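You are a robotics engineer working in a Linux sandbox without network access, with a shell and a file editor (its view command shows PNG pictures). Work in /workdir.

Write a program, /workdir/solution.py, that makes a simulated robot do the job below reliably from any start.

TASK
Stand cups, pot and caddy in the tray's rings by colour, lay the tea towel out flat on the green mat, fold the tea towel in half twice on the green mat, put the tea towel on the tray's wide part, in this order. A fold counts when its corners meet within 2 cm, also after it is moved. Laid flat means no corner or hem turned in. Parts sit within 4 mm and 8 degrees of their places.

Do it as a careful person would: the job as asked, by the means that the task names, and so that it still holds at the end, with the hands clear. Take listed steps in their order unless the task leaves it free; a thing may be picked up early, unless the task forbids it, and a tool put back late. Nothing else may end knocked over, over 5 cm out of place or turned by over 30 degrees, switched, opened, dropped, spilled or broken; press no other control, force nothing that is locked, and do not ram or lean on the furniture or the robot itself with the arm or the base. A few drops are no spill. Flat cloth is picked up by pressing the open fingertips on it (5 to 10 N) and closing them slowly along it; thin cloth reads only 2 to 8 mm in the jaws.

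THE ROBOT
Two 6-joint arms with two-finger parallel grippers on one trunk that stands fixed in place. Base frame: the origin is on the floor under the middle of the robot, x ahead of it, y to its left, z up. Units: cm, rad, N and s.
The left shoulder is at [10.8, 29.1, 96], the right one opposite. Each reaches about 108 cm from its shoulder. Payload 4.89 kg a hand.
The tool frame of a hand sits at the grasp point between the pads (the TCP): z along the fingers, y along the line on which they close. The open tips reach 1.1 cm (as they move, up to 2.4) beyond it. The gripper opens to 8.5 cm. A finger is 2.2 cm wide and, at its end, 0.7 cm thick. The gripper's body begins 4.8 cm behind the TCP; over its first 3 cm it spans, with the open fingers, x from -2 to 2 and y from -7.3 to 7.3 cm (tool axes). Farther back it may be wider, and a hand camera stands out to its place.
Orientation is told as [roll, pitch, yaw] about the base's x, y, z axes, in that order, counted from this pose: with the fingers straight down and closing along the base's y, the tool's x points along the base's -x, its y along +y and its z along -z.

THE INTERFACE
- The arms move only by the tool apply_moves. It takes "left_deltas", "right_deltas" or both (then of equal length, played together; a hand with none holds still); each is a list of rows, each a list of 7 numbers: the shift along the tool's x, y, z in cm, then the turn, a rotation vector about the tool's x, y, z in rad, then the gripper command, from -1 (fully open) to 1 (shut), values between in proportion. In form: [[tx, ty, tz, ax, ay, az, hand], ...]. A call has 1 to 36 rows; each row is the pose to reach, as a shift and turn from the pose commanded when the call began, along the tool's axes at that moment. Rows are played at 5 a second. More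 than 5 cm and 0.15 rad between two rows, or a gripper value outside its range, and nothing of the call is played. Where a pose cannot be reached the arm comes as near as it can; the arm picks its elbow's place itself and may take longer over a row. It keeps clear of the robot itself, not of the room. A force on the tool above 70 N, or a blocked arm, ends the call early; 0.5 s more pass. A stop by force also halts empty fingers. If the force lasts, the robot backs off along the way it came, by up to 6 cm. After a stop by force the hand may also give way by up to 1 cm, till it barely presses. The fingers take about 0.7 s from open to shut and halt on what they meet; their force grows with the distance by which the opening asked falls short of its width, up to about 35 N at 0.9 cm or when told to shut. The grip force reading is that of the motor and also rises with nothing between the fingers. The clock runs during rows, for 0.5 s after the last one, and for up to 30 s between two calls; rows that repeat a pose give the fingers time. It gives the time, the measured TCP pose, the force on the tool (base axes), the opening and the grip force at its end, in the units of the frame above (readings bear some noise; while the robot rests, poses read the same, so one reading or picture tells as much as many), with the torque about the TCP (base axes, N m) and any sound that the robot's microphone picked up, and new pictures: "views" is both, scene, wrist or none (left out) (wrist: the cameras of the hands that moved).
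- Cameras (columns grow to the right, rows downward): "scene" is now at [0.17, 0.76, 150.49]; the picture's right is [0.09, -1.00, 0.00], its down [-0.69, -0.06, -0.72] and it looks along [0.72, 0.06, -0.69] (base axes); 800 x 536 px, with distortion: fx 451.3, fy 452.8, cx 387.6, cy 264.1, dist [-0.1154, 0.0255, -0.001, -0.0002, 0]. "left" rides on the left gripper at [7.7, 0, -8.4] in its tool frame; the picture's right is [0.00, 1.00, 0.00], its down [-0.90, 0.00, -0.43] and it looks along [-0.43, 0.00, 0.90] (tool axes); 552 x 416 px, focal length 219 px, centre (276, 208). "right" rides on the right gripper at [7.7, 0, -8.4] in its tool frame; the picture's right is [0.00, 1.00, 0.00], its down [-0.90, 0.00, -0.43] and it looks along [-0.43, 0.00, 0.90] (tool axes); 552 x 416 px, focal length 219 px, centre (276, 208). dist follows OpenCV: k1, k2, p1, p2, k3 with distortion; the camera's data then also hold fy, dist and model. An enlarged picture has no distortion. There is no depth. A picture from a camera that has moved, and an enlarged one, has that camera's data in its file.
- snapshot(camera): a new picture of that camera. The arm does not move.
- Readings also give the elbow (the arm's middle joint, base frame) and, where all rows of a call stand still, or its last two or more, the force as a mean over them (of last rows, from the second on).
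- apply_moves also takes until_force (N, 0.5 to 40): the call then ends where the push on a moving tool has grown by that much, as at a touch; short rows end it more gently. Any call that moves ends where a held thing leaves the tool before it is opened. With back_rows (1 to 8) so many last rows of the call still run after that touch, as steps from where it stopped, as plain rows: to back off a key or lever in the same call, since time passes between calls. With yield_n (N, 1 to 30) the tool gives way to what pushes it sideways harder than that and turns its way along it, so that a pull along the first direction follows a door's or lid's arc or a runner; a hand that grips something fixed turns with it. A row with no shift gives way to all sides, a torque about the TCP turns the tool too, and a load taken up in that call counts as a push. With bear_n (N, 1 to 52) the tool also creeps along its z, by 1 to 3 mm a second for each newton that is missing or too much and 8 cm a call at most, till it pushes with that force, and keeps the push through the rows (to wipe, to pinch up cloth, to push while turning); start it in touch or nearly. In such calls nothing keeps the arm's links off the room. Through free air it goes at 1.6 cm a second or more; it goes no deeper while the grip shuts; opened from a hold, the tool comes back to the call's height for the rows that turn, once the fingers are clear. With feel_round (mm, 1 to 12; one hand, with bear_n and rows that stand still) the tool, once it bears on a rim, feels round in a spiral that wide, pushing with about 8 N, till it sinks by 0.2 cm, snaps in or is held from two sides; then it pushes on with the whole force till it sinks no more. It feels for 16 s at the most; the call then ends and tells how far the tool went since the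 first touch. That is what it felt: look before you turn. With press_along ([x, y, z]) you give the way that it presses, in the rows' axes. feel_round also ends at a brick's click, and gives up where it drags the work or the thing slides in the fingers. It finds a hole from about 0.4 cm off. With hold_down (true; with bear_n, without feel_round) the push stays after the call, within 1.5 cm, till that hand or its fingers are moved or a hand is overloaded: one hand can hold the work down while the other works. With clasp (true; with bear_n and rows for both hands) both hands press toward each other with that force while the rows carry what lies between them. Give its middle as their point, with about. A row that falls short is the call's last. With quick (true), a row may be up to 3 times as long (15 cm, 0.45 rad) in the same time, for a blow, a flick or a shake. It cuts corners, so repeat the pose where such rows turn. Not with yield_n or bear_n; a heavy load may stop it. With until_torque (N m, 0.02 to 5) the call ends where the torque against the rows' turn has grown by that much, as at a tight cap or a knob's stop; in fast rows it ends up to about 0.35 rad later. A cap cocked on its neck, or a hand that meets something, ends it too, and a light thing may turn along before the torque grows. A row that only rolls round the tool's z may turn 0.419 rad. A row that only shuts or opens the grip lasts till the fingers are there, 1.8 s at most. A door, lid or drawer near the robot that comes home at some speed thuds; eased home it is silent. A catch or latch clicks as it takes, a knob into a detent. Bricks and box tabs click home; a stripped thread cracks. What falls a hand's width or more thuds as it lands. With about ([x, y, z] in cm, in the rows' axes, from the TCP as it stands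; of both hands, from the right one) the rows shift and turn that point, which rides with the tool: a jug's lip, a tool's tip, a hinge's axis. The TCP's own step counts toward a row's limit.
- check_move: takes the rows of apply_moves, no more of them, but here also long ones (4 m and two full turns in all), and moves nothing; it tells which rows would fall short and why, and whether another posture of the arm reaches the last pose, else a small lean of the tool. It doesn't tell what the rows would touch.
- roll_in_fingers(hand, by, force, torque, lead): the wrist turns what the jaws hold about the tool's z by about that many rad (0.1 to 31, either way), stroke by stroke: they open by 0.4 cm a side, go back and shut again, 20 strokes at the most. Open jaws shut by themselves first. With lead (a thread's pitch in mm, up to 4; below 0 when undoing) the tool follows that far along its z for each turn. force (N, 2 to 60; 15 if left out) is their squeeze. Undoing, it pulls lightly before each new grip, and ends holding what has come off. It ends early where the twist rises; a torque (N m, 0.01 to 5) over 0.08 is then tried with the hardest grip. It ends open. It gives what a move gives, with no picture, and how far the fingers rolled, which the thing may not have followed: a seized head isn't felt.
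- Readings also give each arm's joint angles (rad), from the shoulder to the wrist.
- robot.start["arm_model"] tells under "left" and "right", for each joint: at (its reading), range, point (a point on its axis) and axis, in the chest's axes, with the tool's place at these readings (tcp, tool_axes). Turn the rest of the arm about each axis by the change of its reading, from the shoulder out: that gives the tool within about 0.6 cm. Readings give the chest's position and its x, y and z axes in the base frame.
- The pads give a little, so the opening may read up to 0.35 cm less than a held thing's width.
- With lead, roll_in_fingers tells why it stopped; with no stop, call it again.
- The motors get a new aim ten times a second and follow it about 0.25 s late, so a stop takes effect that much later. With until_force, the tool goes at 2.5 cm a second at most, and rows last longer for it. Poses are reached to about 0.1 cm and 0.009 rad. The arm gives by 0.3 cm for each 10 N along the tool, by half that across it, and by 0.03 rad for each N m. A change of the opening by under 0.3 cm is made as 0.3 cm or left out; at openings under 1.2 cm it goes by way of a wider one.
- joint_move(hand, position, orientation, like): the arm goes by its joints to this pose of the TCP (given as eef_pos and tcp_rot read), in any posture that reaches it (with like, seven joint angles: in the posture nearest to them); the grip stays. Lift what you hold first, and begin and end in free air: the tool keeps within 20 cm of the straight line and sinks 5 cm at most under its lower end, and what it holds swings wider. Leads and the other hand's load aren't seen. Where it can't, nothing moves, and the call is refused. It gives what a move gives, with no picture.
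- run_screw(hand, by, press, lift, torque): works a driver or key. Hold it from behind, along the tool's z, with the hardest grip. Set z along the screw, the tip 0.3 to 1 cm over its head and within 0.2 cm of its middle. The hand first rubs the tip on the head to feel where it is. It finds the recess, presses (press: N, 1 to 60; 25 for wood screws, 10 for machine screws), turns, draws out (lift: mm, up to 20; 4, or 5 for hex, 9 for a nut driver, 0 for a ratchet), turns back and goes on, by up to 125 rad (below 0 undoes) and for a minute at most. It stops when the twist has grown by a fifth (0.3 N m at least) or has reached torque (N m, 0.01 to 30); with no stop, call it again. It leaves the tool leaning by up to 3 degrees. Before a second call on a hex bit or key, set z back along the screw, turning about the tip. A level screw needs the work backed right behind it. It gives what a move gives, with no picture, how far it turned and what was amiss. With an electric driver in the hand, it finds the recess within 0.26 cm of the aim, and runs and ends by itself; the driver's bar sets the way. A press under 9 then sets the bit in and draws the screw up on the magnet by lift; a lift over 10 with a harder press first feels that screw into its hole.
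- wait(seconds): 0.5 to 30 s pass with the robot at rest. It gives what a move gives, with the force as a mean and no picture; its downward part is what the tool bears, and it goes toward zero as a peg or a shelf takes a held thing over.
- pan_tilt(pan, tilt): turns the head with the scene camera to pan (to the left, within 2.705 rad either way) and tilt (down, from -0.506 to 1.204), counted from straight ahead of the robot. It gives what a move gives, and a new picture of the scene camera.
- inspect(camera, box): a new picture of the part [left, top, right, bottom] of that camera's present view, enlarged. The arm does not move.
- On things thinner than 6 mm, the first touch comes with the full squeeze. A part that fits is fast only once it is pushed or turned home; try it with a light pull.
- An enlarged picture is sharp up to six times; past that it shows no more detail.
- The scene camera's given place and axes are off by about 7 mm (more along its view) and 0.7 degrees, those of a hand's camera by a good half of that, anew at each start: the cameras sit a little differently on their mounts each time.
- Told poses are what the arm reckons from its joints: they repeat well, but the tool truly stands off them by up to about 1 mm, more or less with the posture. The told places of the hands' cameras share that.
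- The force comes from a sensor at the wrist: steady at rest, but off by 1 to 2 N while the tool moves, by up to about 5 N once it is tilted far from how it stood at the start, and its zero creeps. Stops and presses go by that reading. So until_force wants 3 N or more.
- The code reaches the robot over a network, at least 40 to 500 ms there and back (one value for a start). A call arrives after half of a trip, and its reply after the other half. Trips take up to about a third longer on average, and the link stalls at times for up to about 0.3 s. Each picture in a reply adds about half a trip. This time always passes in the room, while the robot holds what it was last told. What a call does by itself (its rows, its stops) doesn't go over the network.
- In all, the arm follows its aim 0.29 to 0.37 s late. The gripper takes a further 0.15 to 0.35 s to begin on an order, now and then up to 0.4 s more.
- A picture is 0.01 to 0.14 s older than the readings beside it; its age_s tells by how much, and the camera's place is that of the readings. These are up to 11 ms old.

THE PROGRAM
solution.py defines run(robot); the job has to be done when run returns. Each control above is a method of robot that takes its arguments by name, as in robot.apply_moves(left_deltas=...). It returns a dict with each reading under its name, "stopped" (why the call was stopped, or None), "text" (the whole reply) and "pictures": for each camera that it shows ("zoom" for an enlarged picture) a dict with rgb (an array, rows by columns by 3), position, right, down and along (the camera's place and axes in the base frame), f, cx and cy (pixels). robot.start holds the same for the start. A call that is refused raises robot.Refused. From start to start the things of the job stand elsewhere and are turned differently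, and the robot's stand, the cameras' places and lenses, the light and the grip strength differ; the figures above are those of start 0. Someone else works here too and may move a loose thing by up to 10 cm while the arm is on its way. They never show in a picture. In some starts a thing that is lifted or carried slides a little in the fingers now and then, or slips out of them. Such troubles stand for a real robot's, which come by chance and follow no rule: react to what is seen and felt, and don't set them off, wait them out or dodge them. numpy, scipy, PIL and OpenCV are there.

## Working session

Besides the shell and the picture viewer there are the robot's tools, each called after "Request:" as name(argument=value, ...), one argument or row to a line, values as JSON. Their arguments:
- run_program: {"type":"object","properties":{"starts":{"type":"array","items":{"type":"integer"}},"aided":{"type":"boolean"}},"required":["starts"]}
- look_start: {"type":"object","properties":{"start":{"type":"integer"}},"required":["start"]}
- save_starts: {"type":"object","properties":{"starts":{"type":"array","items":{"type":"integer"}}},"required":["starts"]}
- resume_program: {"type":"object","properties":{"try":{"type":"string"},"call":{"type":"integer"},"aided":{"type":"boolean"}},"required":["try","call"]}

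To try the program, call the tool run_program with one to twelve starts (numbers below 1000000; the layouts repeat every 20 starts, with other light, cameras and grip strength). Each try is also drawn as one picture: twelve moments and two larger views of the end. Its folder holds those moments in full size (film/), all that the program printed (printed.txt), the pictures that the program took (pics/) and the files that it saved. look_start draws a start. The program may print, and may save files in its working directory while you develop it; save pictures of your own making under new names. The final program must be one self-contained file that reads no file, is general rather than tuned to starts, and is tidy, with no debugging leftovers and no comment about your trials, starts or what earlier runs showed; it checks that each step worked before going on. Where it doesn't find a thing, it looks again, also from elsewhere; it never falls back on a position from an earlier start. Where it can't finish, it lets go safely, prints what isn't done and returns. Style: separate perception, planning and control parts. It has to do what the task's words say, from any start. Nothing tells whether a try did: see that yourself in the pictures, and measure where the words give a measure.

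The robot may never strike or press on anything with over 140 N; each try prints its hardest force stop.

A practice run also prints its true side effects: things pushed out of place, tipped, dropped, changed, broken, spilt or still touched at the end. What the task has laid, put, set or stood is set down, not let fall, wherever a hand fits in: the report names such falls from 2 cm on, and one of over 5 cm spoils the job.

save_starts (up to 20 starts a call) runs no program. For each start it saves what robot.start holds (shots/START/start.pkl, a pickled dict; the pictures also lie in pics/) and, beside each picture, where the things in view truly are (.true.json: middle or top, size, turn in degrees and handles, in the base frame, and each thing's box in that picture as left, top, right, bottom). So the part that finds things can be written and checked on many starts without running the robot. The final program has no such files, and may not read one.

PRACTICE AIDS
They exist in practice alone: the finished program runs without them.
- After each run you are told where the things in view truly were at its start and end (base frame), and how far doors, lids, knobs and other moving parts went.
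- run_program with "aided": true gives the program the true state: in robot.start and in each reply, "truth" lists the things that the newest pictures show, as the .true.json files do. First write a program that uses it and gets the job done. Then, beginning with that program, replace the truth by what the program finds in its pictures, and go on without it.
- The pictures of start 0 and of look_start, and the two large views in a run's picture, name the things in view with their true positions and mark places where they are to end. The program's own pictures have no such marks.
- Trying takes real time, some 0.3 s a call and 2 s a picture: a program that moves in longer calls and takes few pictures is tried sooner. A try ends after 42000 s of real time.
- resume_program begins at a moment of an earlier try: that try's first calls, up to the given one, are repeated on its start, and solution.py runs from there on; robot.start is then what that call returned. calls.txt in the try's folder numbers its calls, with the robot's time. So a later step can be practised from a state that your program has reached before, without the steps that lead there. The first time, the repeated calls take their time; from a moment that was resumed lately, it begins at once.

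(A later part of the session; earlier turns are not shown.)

View /workdir/tmp/m.png

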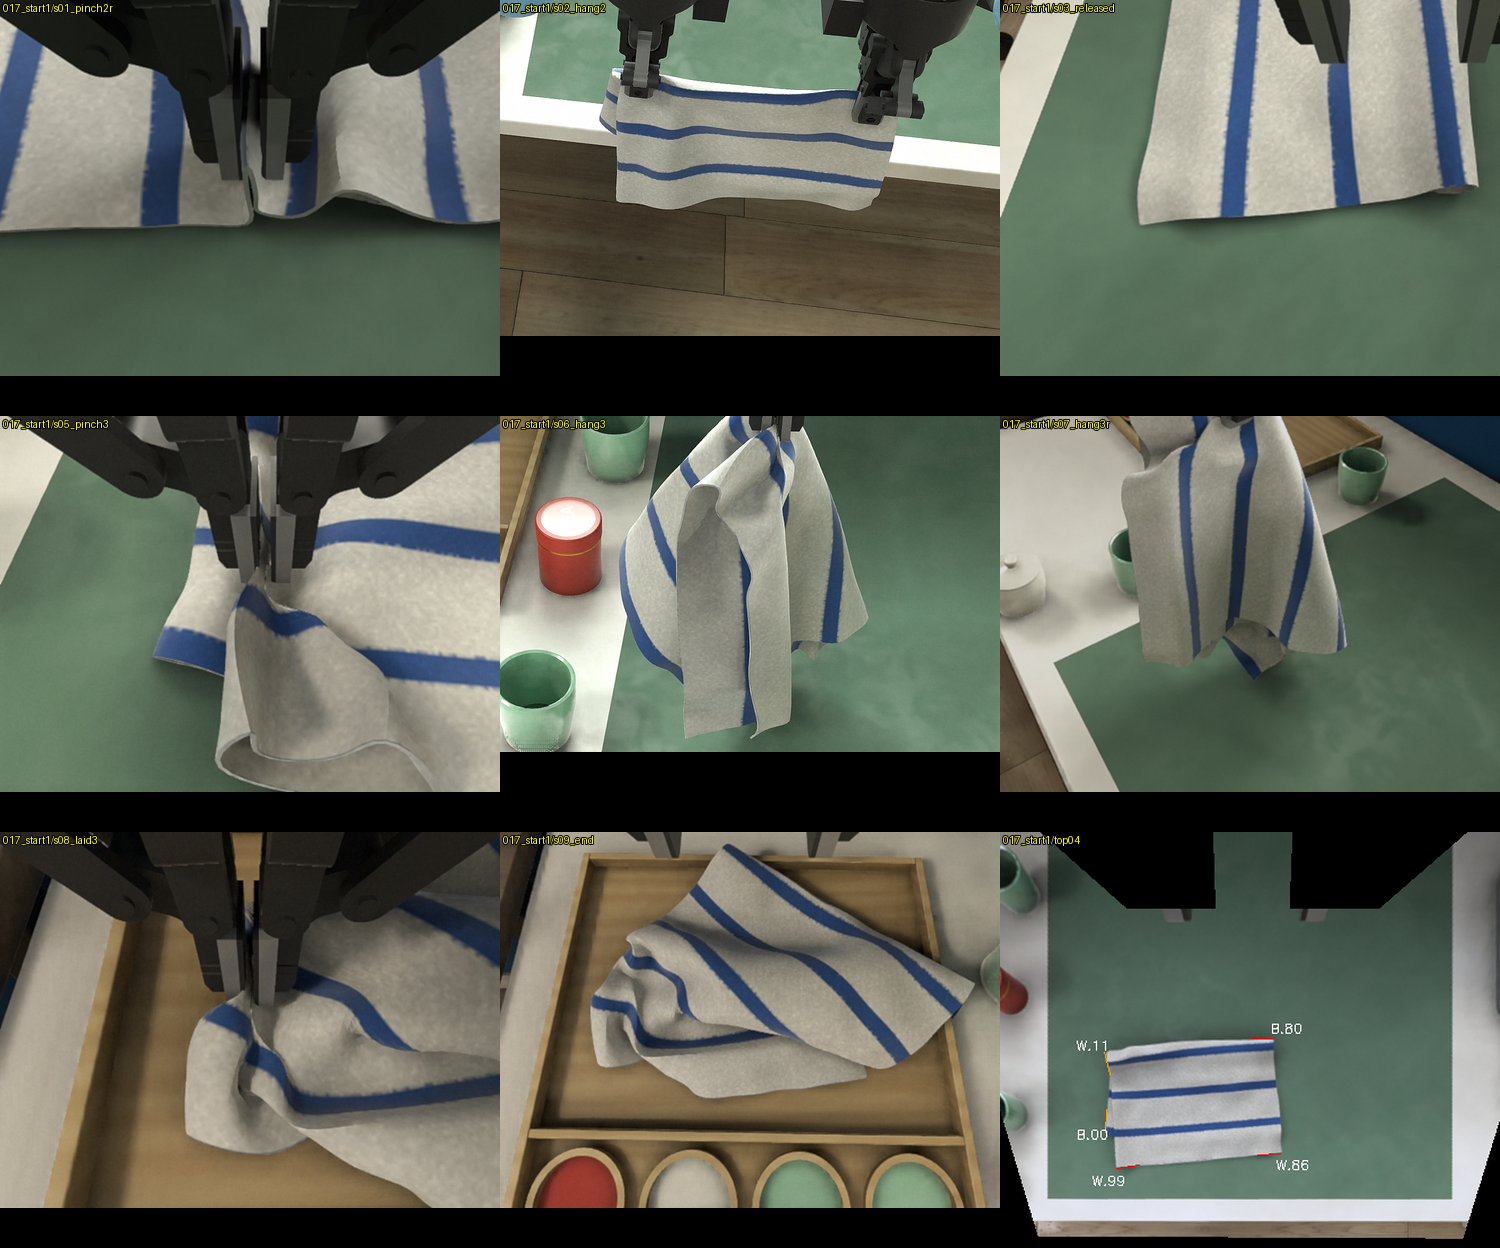

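```bash
cd /workdir; ls; wc -l src/*.py exp/*.py; ls runs | tail -20
```

```text
build.sh
exp
pics
runs
shots
solution.py
src
start0
tmp
    16 src/00_head.py
   115 src/10_geometry.py
   140 src/20_camera.py
   115 src/22_mat.py
   120 src/24_outlines.py
   223 src/26_things.py
   113 src/30_towel.py
    95 src/40_reach.py
    94 src/42_grasps.py
    87 src/44_pinches.py
   117 src/60_rig.py
    49 src/62_cloth.py
    83 src/70_table.py
   159 src/72_tea_set.py
    92 src/74_towel.py
     5 src/90_run.py
    62 exp/base.py
    73 exp/cl.py
    89 exp/dev.py
    19 exp/e1.py
    26 exp/e2.py
    30 exp/e3.py
    23 exp/e4.py
    35 exp/e5.py
    36 exp/kin.py
    14 exp/x1.py
    29 exp/x2.py
    28 exp/x3.py
    38 exp/x4.py
    25 exp/x5.py
    26 exp/x6.py
    14 exp/x7.py
    29 exp/x8.py
    24 exp/xl.py
  2243 total
006_start5
006_start7
006_start9
007_start0
007_start14
007_start2
007_start3
008_start1
008_start14
008_start4
008_start5
009_start1
010_start1
011_start1
012_start1
013_start1
014_start1
015_start1
016_start1
017_start1
```

```bash
cd /workdir; cat src/00_head.py src/10_geometry.py src/20_camera.py src/22_mat.py src/30_towel.py
```

```text
"""Sets a tea tray: cups, pot and caddy go into their rings, then the tea towel is spread on
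the green mat, folded in half twice and laid on the tray's wide part.

Parts: geometry, perception, planning, control, and the job's steps. Units are cm, rad and N,
in the robot's base frame.
"""
import functools
import itertools
import math
from dataclasses import dataclass, replace

import cv2
import numpy as np
from scipy import ndimage, optimize
from scipy.spatial.transform import Rotation


# ======================================================================================
# Geometry
# ======================================================================================

UP = np.array([0.0, 0.0, 1.0])
TOOL_DOWN = np.diag([-1.0, 1.0, -1.0])


def unit(vector):
    vector = np.asarray(vector, float)
    return vector / max(np.linalg.norm(vector), 1e-9)


def distance(a, b):
    return float(np.linalg.norm(np.asarray(a, float) - np.asarray(b, float)))


def heading(angle):
    return np.array([math.cos(angle), math.sin(angle)])


def angle_of(vector):
    return math.atan2(vector[1], vector[0])


def left_of(vector):
    return np.array([-vector[1], vector[0]])


def wrap(angle):
    return (angle + math.pi) % (2 * math.pi) - math.pi


def at_height(xy, z):
    """Points of the plane (any leading shape) as 3D points at height z."""
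    xy = np.asarray(xy, float)[..., :2]
    return np.concatenate([xy, np.broadcast_to(z, xy.shape[:-1])[..., None]], axis=-1)


def turn(rotation_vector):
    return Rotation.from_rotvec(rotation_vector).as_matrix()


@dataclass
class Pose:
    """A hand's pose: fingers down, turned by yaw, then leaned the way `lean` points and by
    as many rad as it is long. The jaws close across the yaw's heading; the camera sits behind."""
    position: np.ndarray
    yaw: float = 0.0
    lean: np.ndarray = (0.0, 0.0)

    def __post_init__(self):
        self.position, self.lean = np.array(self.position, float), np.array(self.lean, float)
        self.axes = turn(at_height(-left_of(self.lean), 0.0)) @ turn(self.yaw * UP) @ TOOL_DOWN

    @classmethod
    def placing(cls, tool_point, place, yaw, lean):
        """The pose that puts a point given in tool axes at a place."""
        return cls(place - cls(np.zeros(3), yaw, lean).axes @ tool_point, yaw, lean)

    @classmethod
    def from_readings(cls, position, roll_pitch_yaw, yaw_near):
        axes = Rotation.from_euler("xyz", roll_pitch_yaw).as_matrix() @ TOOL_DOWN
        lean = unit(axes[:2, 2]) * math.acos(min(1.0, -axes[2, 2]))
        upright = turn(at_height(left_of(lean), 0.0)) @ axes
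        return cls(position, yaw_near + wrap(angle_of(-upright[:, 0]) - yaw_near), lean)

    def place_of(self, tool_points):
        return self.position + np.asarray(tool_points, float) @ self.axes.T

    def shifted(self, shift):
        return Pose(self.position + shift, self.yaw, self.lean)

    def toward(self, other, share):
        return Pose(self.position + share * (other.position - self.position),
                    self.yaw + share * (other.yaw - self.yaw),
                    self.lean + share * (other.lean - self.lean))

    def turn_to(self, other):
        """An upper bound on the angle turned on the way to another pose."""
        return abs(other.yaw - self.yaw) + distance(other.lean, self.lean)


@dataclass
class Rectangle:
    centre: np.ndarray
    along: np.ndarray
    length: float
    width: float

    @classmethod
    def around(cls, points):
        """The smallest rectangle round the points; `along` follows its longer side."""
        centre, (first, second), degrees = cv2.minAreaRect(np.float32(points))
        along = heading(math.radians(degrees))
        if first < second:
            first, second, along = second, first, left_of(along)
        return cls(np.array(centre), along, first, second)

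    def point(self, along, across):
        """The point at these shares (-1 to 1) of the half length and half width."""
        return (self.centre + along * self.length / 2 * self.along
                + across * self.width / 2 * left_of(self.along))

    def corners(self, grown=0.0):
        return np.array([self.point(a, b) + grown * (a * self.along + b * left_of(self.along))
                         for a, b in ((-1, -1), (1, -1), (1, 1), (-1, 1))])

    def margin(self, points):
        """How far inside the outline each point lies; negative outside."""
        offset = np.asarray(points, float)[..., :2] - self.centre
        return np.minimum(self.length / 2 - np.abs(offset @ self.along),
                          self.width / 2 - np.abs(offset @ left_of(self.along)))


# ======================================================================================
# Perception: cameras
# ======================================================================================

FULLY_OPEN = 8.5


class View:
    """One picture with its camera's pose and lens; for a hand camera, the jaws' opening too."""

    def __init__(self, picture, mount=np.zeros(6), white=np.ones(3), opening=None):
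        told_axes = np.array([picture["right"], picture["down"], picture["along"]], float).T
        self.axes = told_axes @ turn(mount[3:])
        self.position = np.array(picture["position"], float) + told_axes @ mount[:3]
        self.focal = np.array([picture["f"], picture.get("fy", picture["f"])], float)
        self.centre = np.array([picture["cx"], picture["cy"]], float) - 0.5
        self.distortion = np.array(picture.get("dist", np.zeros(5)), float)
        self.raw, self.white, self.opening = picture["rgb"], white, opening

    def rgb(self):
        """The picture without the camera's colour cast."""
        return np.float32(self.raw / self.white)

    def project(self, points):
        """Pixels of the points, and whether each is in the picture and clear of the hand."""
        local = (np.asarray(points, float) - self.position) @ self.axes
        flat = local[..., :2] / np.maximum(local[..., 2:], 1e-3)
        x, y = flat[..., 0], flat[..., 1]
        seen = (local[..., 2] > 0) & (x * x + y * y < 2.5)
        if self.opening is not None:
            seen &= ~self.behind_hand(x, y)
        if self.distortion.any():
            k1, k2, p1, p2, k3 = self.distortion
            r2 = np.minimum(x * x + y * y, 2.5)
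            radial = 1 + r2 * (k1 + r2 * (k2 + r2 * k3))
            flat = np.stack([x * radial + 2 * p1 * x * y + p2 * (r2 + 2 * x * x),
                             y * radial + p1 * (r2 + 2 * y * y) + 2 * p2 * x * y], axis=-1)
        pixels = flat * self.focal + self.centre
        seen &= ((pixels >= 0) & (pixels <= np.array(self.raw.shape[1::-1]) - 1)).all(axis=-1)
        return pixels, seen

    def behind_hand(self, x, y):
        """Whether the hand that carries this camera hides these directions of view."""
        gap = 0.087 * self.opening / 2 - 0.05
        outer = gap + 0.2 + 1.2 * np.maximum(y - 0.12, 0) + 2.0 * np.maximum(y - 0.3, 0)
        return (y > 0.68) | ((y > 0.12) & (np.abs(x) > gap) & (np.abs(x) < outer))

    def sample(self, image, points):
        """Values of an image of this view at the points, and which of them are seen."""
        pixels, seen = self.project(points)
        listed = np.float32(pixels).reshape(-1, 2)
        padded = np.resize(listed, (-(-len(listed) // 1024), 1024, 2))
        values = cv2.remap(image, padded, None, cv2.INTER_LINEAR)
        values = values.reshape(-1, *image.shape[2:])[:len(listed)]
        return values.reshape(seen.shape + image.shape[2:]), seen


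class TopView:
    """A rectangular piece of a level plane as if seen from straight above."""

    def __init__(self, view, low, high, z, cell):
        self.low, self.cell = np.asarray(low, float), cell
        shape = np.ceil((np.asarray(high) - self.low) / cell).astype(int)
        self.grid = self.place(np.moveaxis(np.indices(shape), 0, -1))
        self.rgb, self.seen = view.sample(view.rgb, at_height(self.grid, z))

    def place(self, index):
        return self.low + np.asarray(index) * self.cell

    def lookup(self, image, points):
        """Values of an image on this grid at the nearest cells; zero beyond its border."""
        index = np.rint((np.asarray(points)[..., :2] - self.low) / self.cell).astype(int)
        inside = ((index >= 0) & (index < image.shape[:2])).all(axis=-1)
        index = index * inside[..., None]
        return image[index[..., 0], index[..., 1]] * inside


def chroma(rgb):
    """Log ratios green to red and blue to green: colour apart from brightness."""
    logs = np.log(np.maximum(rgb, 0) + 6.0)
    return logs[..., 1] - logs[..., 0], logs[..., 2] - logs[..., 1]


def is_green(rgb):
    over_red, blue_over = chroma(rgb)
    return (over_red > 0.1) & (blue_over < 0.02)


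def is_blue(rgb):
    over_red, blue_over = chroma(rgb)
    return (blue_over > 0.2) & (over_red > 0.1)


def is_red(rgb):
    over_red, blue_over = chroma(rgb)
    return (over_red < -0.55) & (blue_over > -0.45)


def is_white(rgb):
    over_red, blue_over = chroma(rgb)
    return (np.abs(over_red + 0.03) < 0.13) & (np.abs(blue_over + 0.02) < 0.15)


def is_wood(rgb):
    over_red, blue_over = chroma(rgb)
    return (np.abs(over_red + 0.25) < 0.2) & (np.abs(blue_over + 0.5) < 0.25)


def white_of(colours):
    """A camera's colour cast, from colours of which the brighter ones are truly white."""
    colours = np.float32(colours).reshape(-1, 3)
    unclipped = colours[colours.max(axis=1) < 245]
    colours = unclipped if len(unclipped) > 20 else colours
    bright = colours[colours.min(axis=1) >= np.percentile(colours.min(axis=1), 85)]
    return np.median(bright / np.maximum(bright.mean(axis=1, keepdims=True), 1), axis=0)


def disc(radius):
    size = 2 * int(round(radius)) + 1
    return cv2.getStructuringElement(cv2.MORPH_ELLIPSE, (size, size))


def opened(mask, radius):
    return cv2.morphologyEx(np.uint8(mask), cv2.MORPH_OPEN, disc(radius)) > 0


def closed(mask, radius):
    return cv2.morphologyEx(np.uint8(mask), cv2.MORPH_CLOSE, disc(radius)) > 0


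def heaviest_patch(mask, weight=None):
    """The connected part of a mask with the most cells, or with the most weight."""
    labels, count = ndimage.label(mask)
    if count == 0:
        return mask
    sums = np.bincount(labels.ravel(), (mask if weight is None else weight & mask).ravel())
    return (labels == np.argmax(sums)) & mask


# ======================================================================================
# Perception: the mat, which also serves to calibrate the hand cameras
# ======================================================================================

WORKSPACE = (np.array([30.0, -75.0]), np.array([125.0, 75.0]))
MAT_SIZE = np.array([54.0, 52.0])


def guess_table_height(first, second):
    """The height at which two views agree best about where the green mat lies."""
    def agreement(z):
        tops = [TopView(view, *WORKSPACE, z, 1.0) for view in (first, second)]
        both = tops[0].seen & tops[1].seen
        a, b = (is_green(top.rgb) & both for top in tops)
        return (a & b).sum() / ((a | b).sum() + 100)

    heights = np.arange(55.0, 92.0, 0.5)
    scores = [agreement(z) for z in heights]
    return float(heights[np.argmax(scores)]) if max(scores) > 0.5 else None


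def find_mat(view, z):
    """The mat's outline, or None. `along` is the side that runs to the robot's left."""
    top = TopView(view, *WORKSPACE, z, 0.4)
    patch = heaviest_patch(opened(closed(is_green(top.rgb) & top.seen, 1), 10))
    if patch.sum() * top.cell ** 2 < 1200:
        return None
    rough = Rectangle.around(top.grid[opened(patch, 25) if opened(patch, 25).any() else patch])
    along = max((rough.along, left_of(rough.along)), key=lambda axis: abs(axis[1]))
    axes = np.array([along, left_of(along)]) * np.sign(along[1])
    local = top.grid[patch] @ axes.T
    ends = []
    for axis in (0, 1):
        lanes = np.rint(local[:, 1 - axis]).astype(int)
        labels, names = lanes - lanes.min() + 1, np.unique(lanes - lanes.min() + 1)
        ends.append([np.median(extreme(local[:, axis], labels, names))
                     for extreme in (ndimage.minimum, ndimage.maximum)])
    ends = np.array(ends)
    return Rectangle(ends.mean(axis=1) @ axes, axes[0], *(ends[:, 1] - ends[:, 0] + top.cell))


def mat_border(mat, step=0.7):
    """Points along the mat's four sides, with their outward normals and side numbers."""
    points, normals, sides = [], [], []
    corners = mat.corners()
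    for side, (start, end) in enumerate(zip(corners, np.roll(corners, -1, axis=0))):
        shares = np.arange(2.0, distance(start, end) - 2.0, step) / distance(start, end)
        points += list(start + shares[:, None] * (end - start))
        normals += [-left_of(unit(end - start))] * len(shares)
        sides += [side] * len(shares)
    return np.array(points), np.array(normals), np.array(sides)


def table_white(views, mat, z):
    """A camera's colour cast, from the white table top round the mat."""
    points, normals, _ = mat_border(mat)
    beside = at_height([points + offset * normals for offset in (1.5, 2.0, 2.5)], z)
    samples = [view.sample(view.raw, beside) for view in views]
    colours = np.float32(np.concatenate([values[seen] for values, seen in samples]))
    colours = colours[(colours.max(axis=1) < 245) & (colours.min(axis=1) > 70)]
    if len(colours) < 30:
        return white_of(views[0].raw)
    return np.median(colours / colours.mean(axis=1, keepdims=True), axis=0)


def mat_edge_pixels(view, mat, z, reach):
    """Pixels where a view shows the step from mat to table, with their side numbers."""
    points, normals, sides = mat_border(mat)
    offsets = np.arange(-reach - 0.6, reach + 0.6, 0.05)
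    lines = points[:, None] + offsets[:, None] * normals[:, None]
    colours, seen = view.sample(view.rgb, at_height(lines, z))
    rise = ndimage.gaussian_filter1d(colours[..., 0], 2.0, axis=1, order=1)
    peak = np.argmax(rise[:, 12:-12], axis=1) + 12
    rows = np.arange(len(points))
    inner, outer = colours[rows, peak - 12], colours[rows, peak + 12]
    good = (seen.all(axis=1) & is_green(inner) & ~is_green(outer)
            & (outer[:, 0] > 1.4 * inner[:, 0]))
    near_peak = np.abs(np.arange(len(offsets)) - peak[:, None]) <= 8
    weights = np.maximum(rise - 0.3 * rise[rows, peak, None], 0) * near_peak + 1e-9
    found = points + normals * (weights @ offsets / weights.sum(axis=1))[:, None]
    return view.project(at_height(found[good], z))[0], sides[good]


def calibrate_mount(pictures, white, opening, mat, z):
    """How a camera truly sits, from its pictures of the mat's edges.

    Returns its shift and turn, the mat's outline (refined if there are several pictures), and
    the typical misfit in pixels. How far blur shifts the edges is fitted along with them.
    """
    doubt = 2.0 if len(pictures) > 1 else 1e-3
    spread = np.array([0.5] * 3 + [0.008] * 3 + [0.2, doubt, doubt, 0.02 * doubt])

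    def outline_after(change):
        return Rectangle(mat.centre + change[7:9], heading(angle_of(mat.along) + change[9]),
                         *MAT_SIZE)

    def misfits(change, edges):
        corners, parts = at_height(outline_after(change).corners(), z), []
        for picture, (pixels, sides) in zip(pictures, edges):
            view = View(picture, change[:6])
            lines = np.cross(corners - view.position, np.roll(corners, -1, 0) - view.position)
            lines = lines @ view.axes
            lines /= np.linalg.norm(lines[:, :2], axis=1, keepdims=True)
            parts.append((at_height(pixels - view.centre, view.focal[0]) * lines[sides]).sum(axis=1))
        return np.concatenate(parts) - change[6]

    change = np.zeros(len(spread))
    for reach, scale in ((4.0, 2.0), (1.5, 0.7), (0.5, 0.3)):
        edges = [mat_edge_pixels(View(picture, change[:6], white, opening), outline_after(change),
                                 z, reach) for picture in pictures]
        change = optimize.least_squares(lambda c: np.r_[misfits(c, edges), 0.3 * c / spread],
                                        change, loss="soft_l1", f_scale=scale, x_scale=spread).x
    rest = np.abs(misfits(change, edges))
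    return change[:6], outline_after(change), np.median(rest) if len(rest) > 80 else math.inf

# ======================================================================================
# Perception: the towel
# ======================================================================================

TOWEL_LENGTH, TOWEL_WIDTH = 43.5, 29.0
STRIPE_PITCH, STRIPE_WIDTH = 4.83, 1.2


def stripe_spots(view, low, high, z, spacing=2.0):
    """Places in a region where the towel's blue stripes are seen."""
    top = TopView(view, low, high, z + 2.0, 0.25)
    stripes = is_blue(top.rgb) & top.seen
    stripes &= ~opened(stripes, 8)
    spots = top.grid[stripes & heaviest_patch(closed(stripes, 12), stripes)]
    return spacing * np.unique(np.rint(spots / spacing), axis=0)


@dataclass(eq=False)
class Tip:
    """A point of the towel's outline that juts out, with the directions of its two edges.

    likeness (0 to 1) tells how much it looks like one of the towel's own corners; then
    `along` follows the long hem, and `blue` tells which of the two long hems that is.
    """
    place: np.ndarray
    along: np.ndarray
    across: np.ndarray
    likeness: float = 0.0
    blue: bool = False

    @property
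    def angle(self):
        return math.acos(np.clip(self.along @ self.across, -1, 1))


class TowelOnMat:
    """The towel's outline and stripes, as one view shows them against the green mat."""

    CELL = 0.15

    def __init__(self, view, mat, z):
        corners = mat.corners(6.0)
        self.top = top = TopView(view, corners.min(axis=0), corners.max(axis=0), z + 0.2, self.CELL)
        rgb = cv2.GaussianBlur(top.rgb, (0, 0), 0.8)
        on_mat = (mat.margin(top.grid) > 0.35) & top.seen
        self.stripes = is_blue(rgb) & top.seen
        self.stripes &= ~opened(self.stripes, 2.0 / self.CELL)
        over_red = chroma(rgb)[0]
        green = is_green(rgb) & on_mat
        self.bare = green & (over_red > np.median(over_red[green]) / 2) if green.any() else green
        self.cloth = ndimage.binary_fill_holes(
            heaviest_patch(opened(on_mat & ~self.bare, 2), self.stripes))
        self.area = self.cloth.sum() * self.CELL ** 2
        self.outline = self.trace_outline()

    def trace_outline(self, step=0.2):
        """Evenly spaced points round the cloth, counterclockwise."""
        contours = cv2.findContours(np.uint8(self.cloth), cv2.RETR_EXTERNAL, cv2.CHAIN_APPROX_NONE)[0]
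        if not contours:
            return np.zeros((0, 2))
        points = self.top.place(max(contours, key=len)[::-1, 0, ::-1])
        points = ndimage.gaussian_filter1d(points, 1.0, axis=0, mode="wrap")
        if cv2.contourArea(np.float32(points), oriented=True) < 0:
            points = points[::-1]
        travelled = np.r_[0, np.cumsum(np.linalg.norm(np.diff(points, axis=0), axis=1))]
        stations = np.arange(0, travelled[-1], step)
        return np.stack([np.interp(stations, travelled, axis) for axis in points.T], axis=1)

    def flat_outline(self):
        """The towel's rectangle if it lies open with no corner or hem turned in, else None."""
        if self.area < 0.9 * TOWEL_LENGTH * TOWEL_WIDTH:
            return None
        outline = Rectangle.around(self.outline)
        corners = [tip.place for tip in self.tips() if tip.likeness > 0.6]
        square = len(corners) == 4 and outline.margin(self.outline).max() < 1.2
        return outline if square else None

    def tips(self):
        """The outline's jutting points that have bare mat beside them."""
        ahead, behind = (np.roll(self.outline, shift, axis=0) - self.outline for shift in (-10, 10))
        angles = (np.arctan2(*behind.T[::-1]) - np.arctan2(*ahead.T[::-1])) % (2 * math.pi)
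        sharpest = (angles == ndimage.minimum_filter1d(angles, 15, mode="wrap")) & (angles < 2.35)
        tips = [self.tip_at(index) for index in np.flatnonzero(sharpest)]
        return [tip for tip in tips
                if self.top.lookup(self.bare, tip.place - 0.7 * unit(tip.along + tip.across))]

    def tip_at(self, index):
        """The tip at a point of the outline, read as the kind of corner that it resembles most."""
        sides = [self.outline.take(index + way * np.arange(3, 19), axis=0, mode="wrap")
                 for way in (1, -1)]
        lines = [(side.mean(axis=0), unit(side[8:].mean(axis=0) - side[:8].mean(axis=0)))
                 for side in sides]
        (a, first), (b, second) = lines
        crossing = a + first * np.linalg.lstsq(np.c_[first, -second], b - a, rcond=None)[0][0]
        place = crossing if distance(crossing, self.outline[index]) < 0.8 else self.outline[index]
        bend = max(np.abs((side - middle) @ left_of(way)).max() for side, (middle, way) in zip(sides, lines))
        squareness = math.exp(-(first @ second / 0.45) ** 2 - (bend / 0.5) ** 2)
        options = [Tip(place, along, across, squareness * self.pattern_match(place, along, across, blue), blue)
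                   for along, across in ((first, second), (second, first)) for blue in (True, False)]
        return max(options, key=lambda tip: tip.likeness)

    def pattern_match(self, corner, along, across, blue):
        """How well (0 to 1) the stripes next to a point are those at a corner of the towel."""
        def share_blue(depths):
            runs = np.linspace(0.6, 3.6, 11)[:, None, None]
            return self.top.lookup(self.stripes, corner + runs * along
                                   + np.array(depths)[:, None] * across)

        margin = STRIPE_PITCH - STRIPE_WIDTH
        stripe = (0.0 if blue else margin) + STRIPE_WIDTH * np.array([0.15, 0.5, 0.85])
        gap = (STRIPE_WIDTH if blue else 0.0) + np.linspace(0.5, margin - 0.7, 6)
        return float(share_blue(stripe).any(axis=1).mean() * (1 - share_blue(gap).mean()) ** 4)
```

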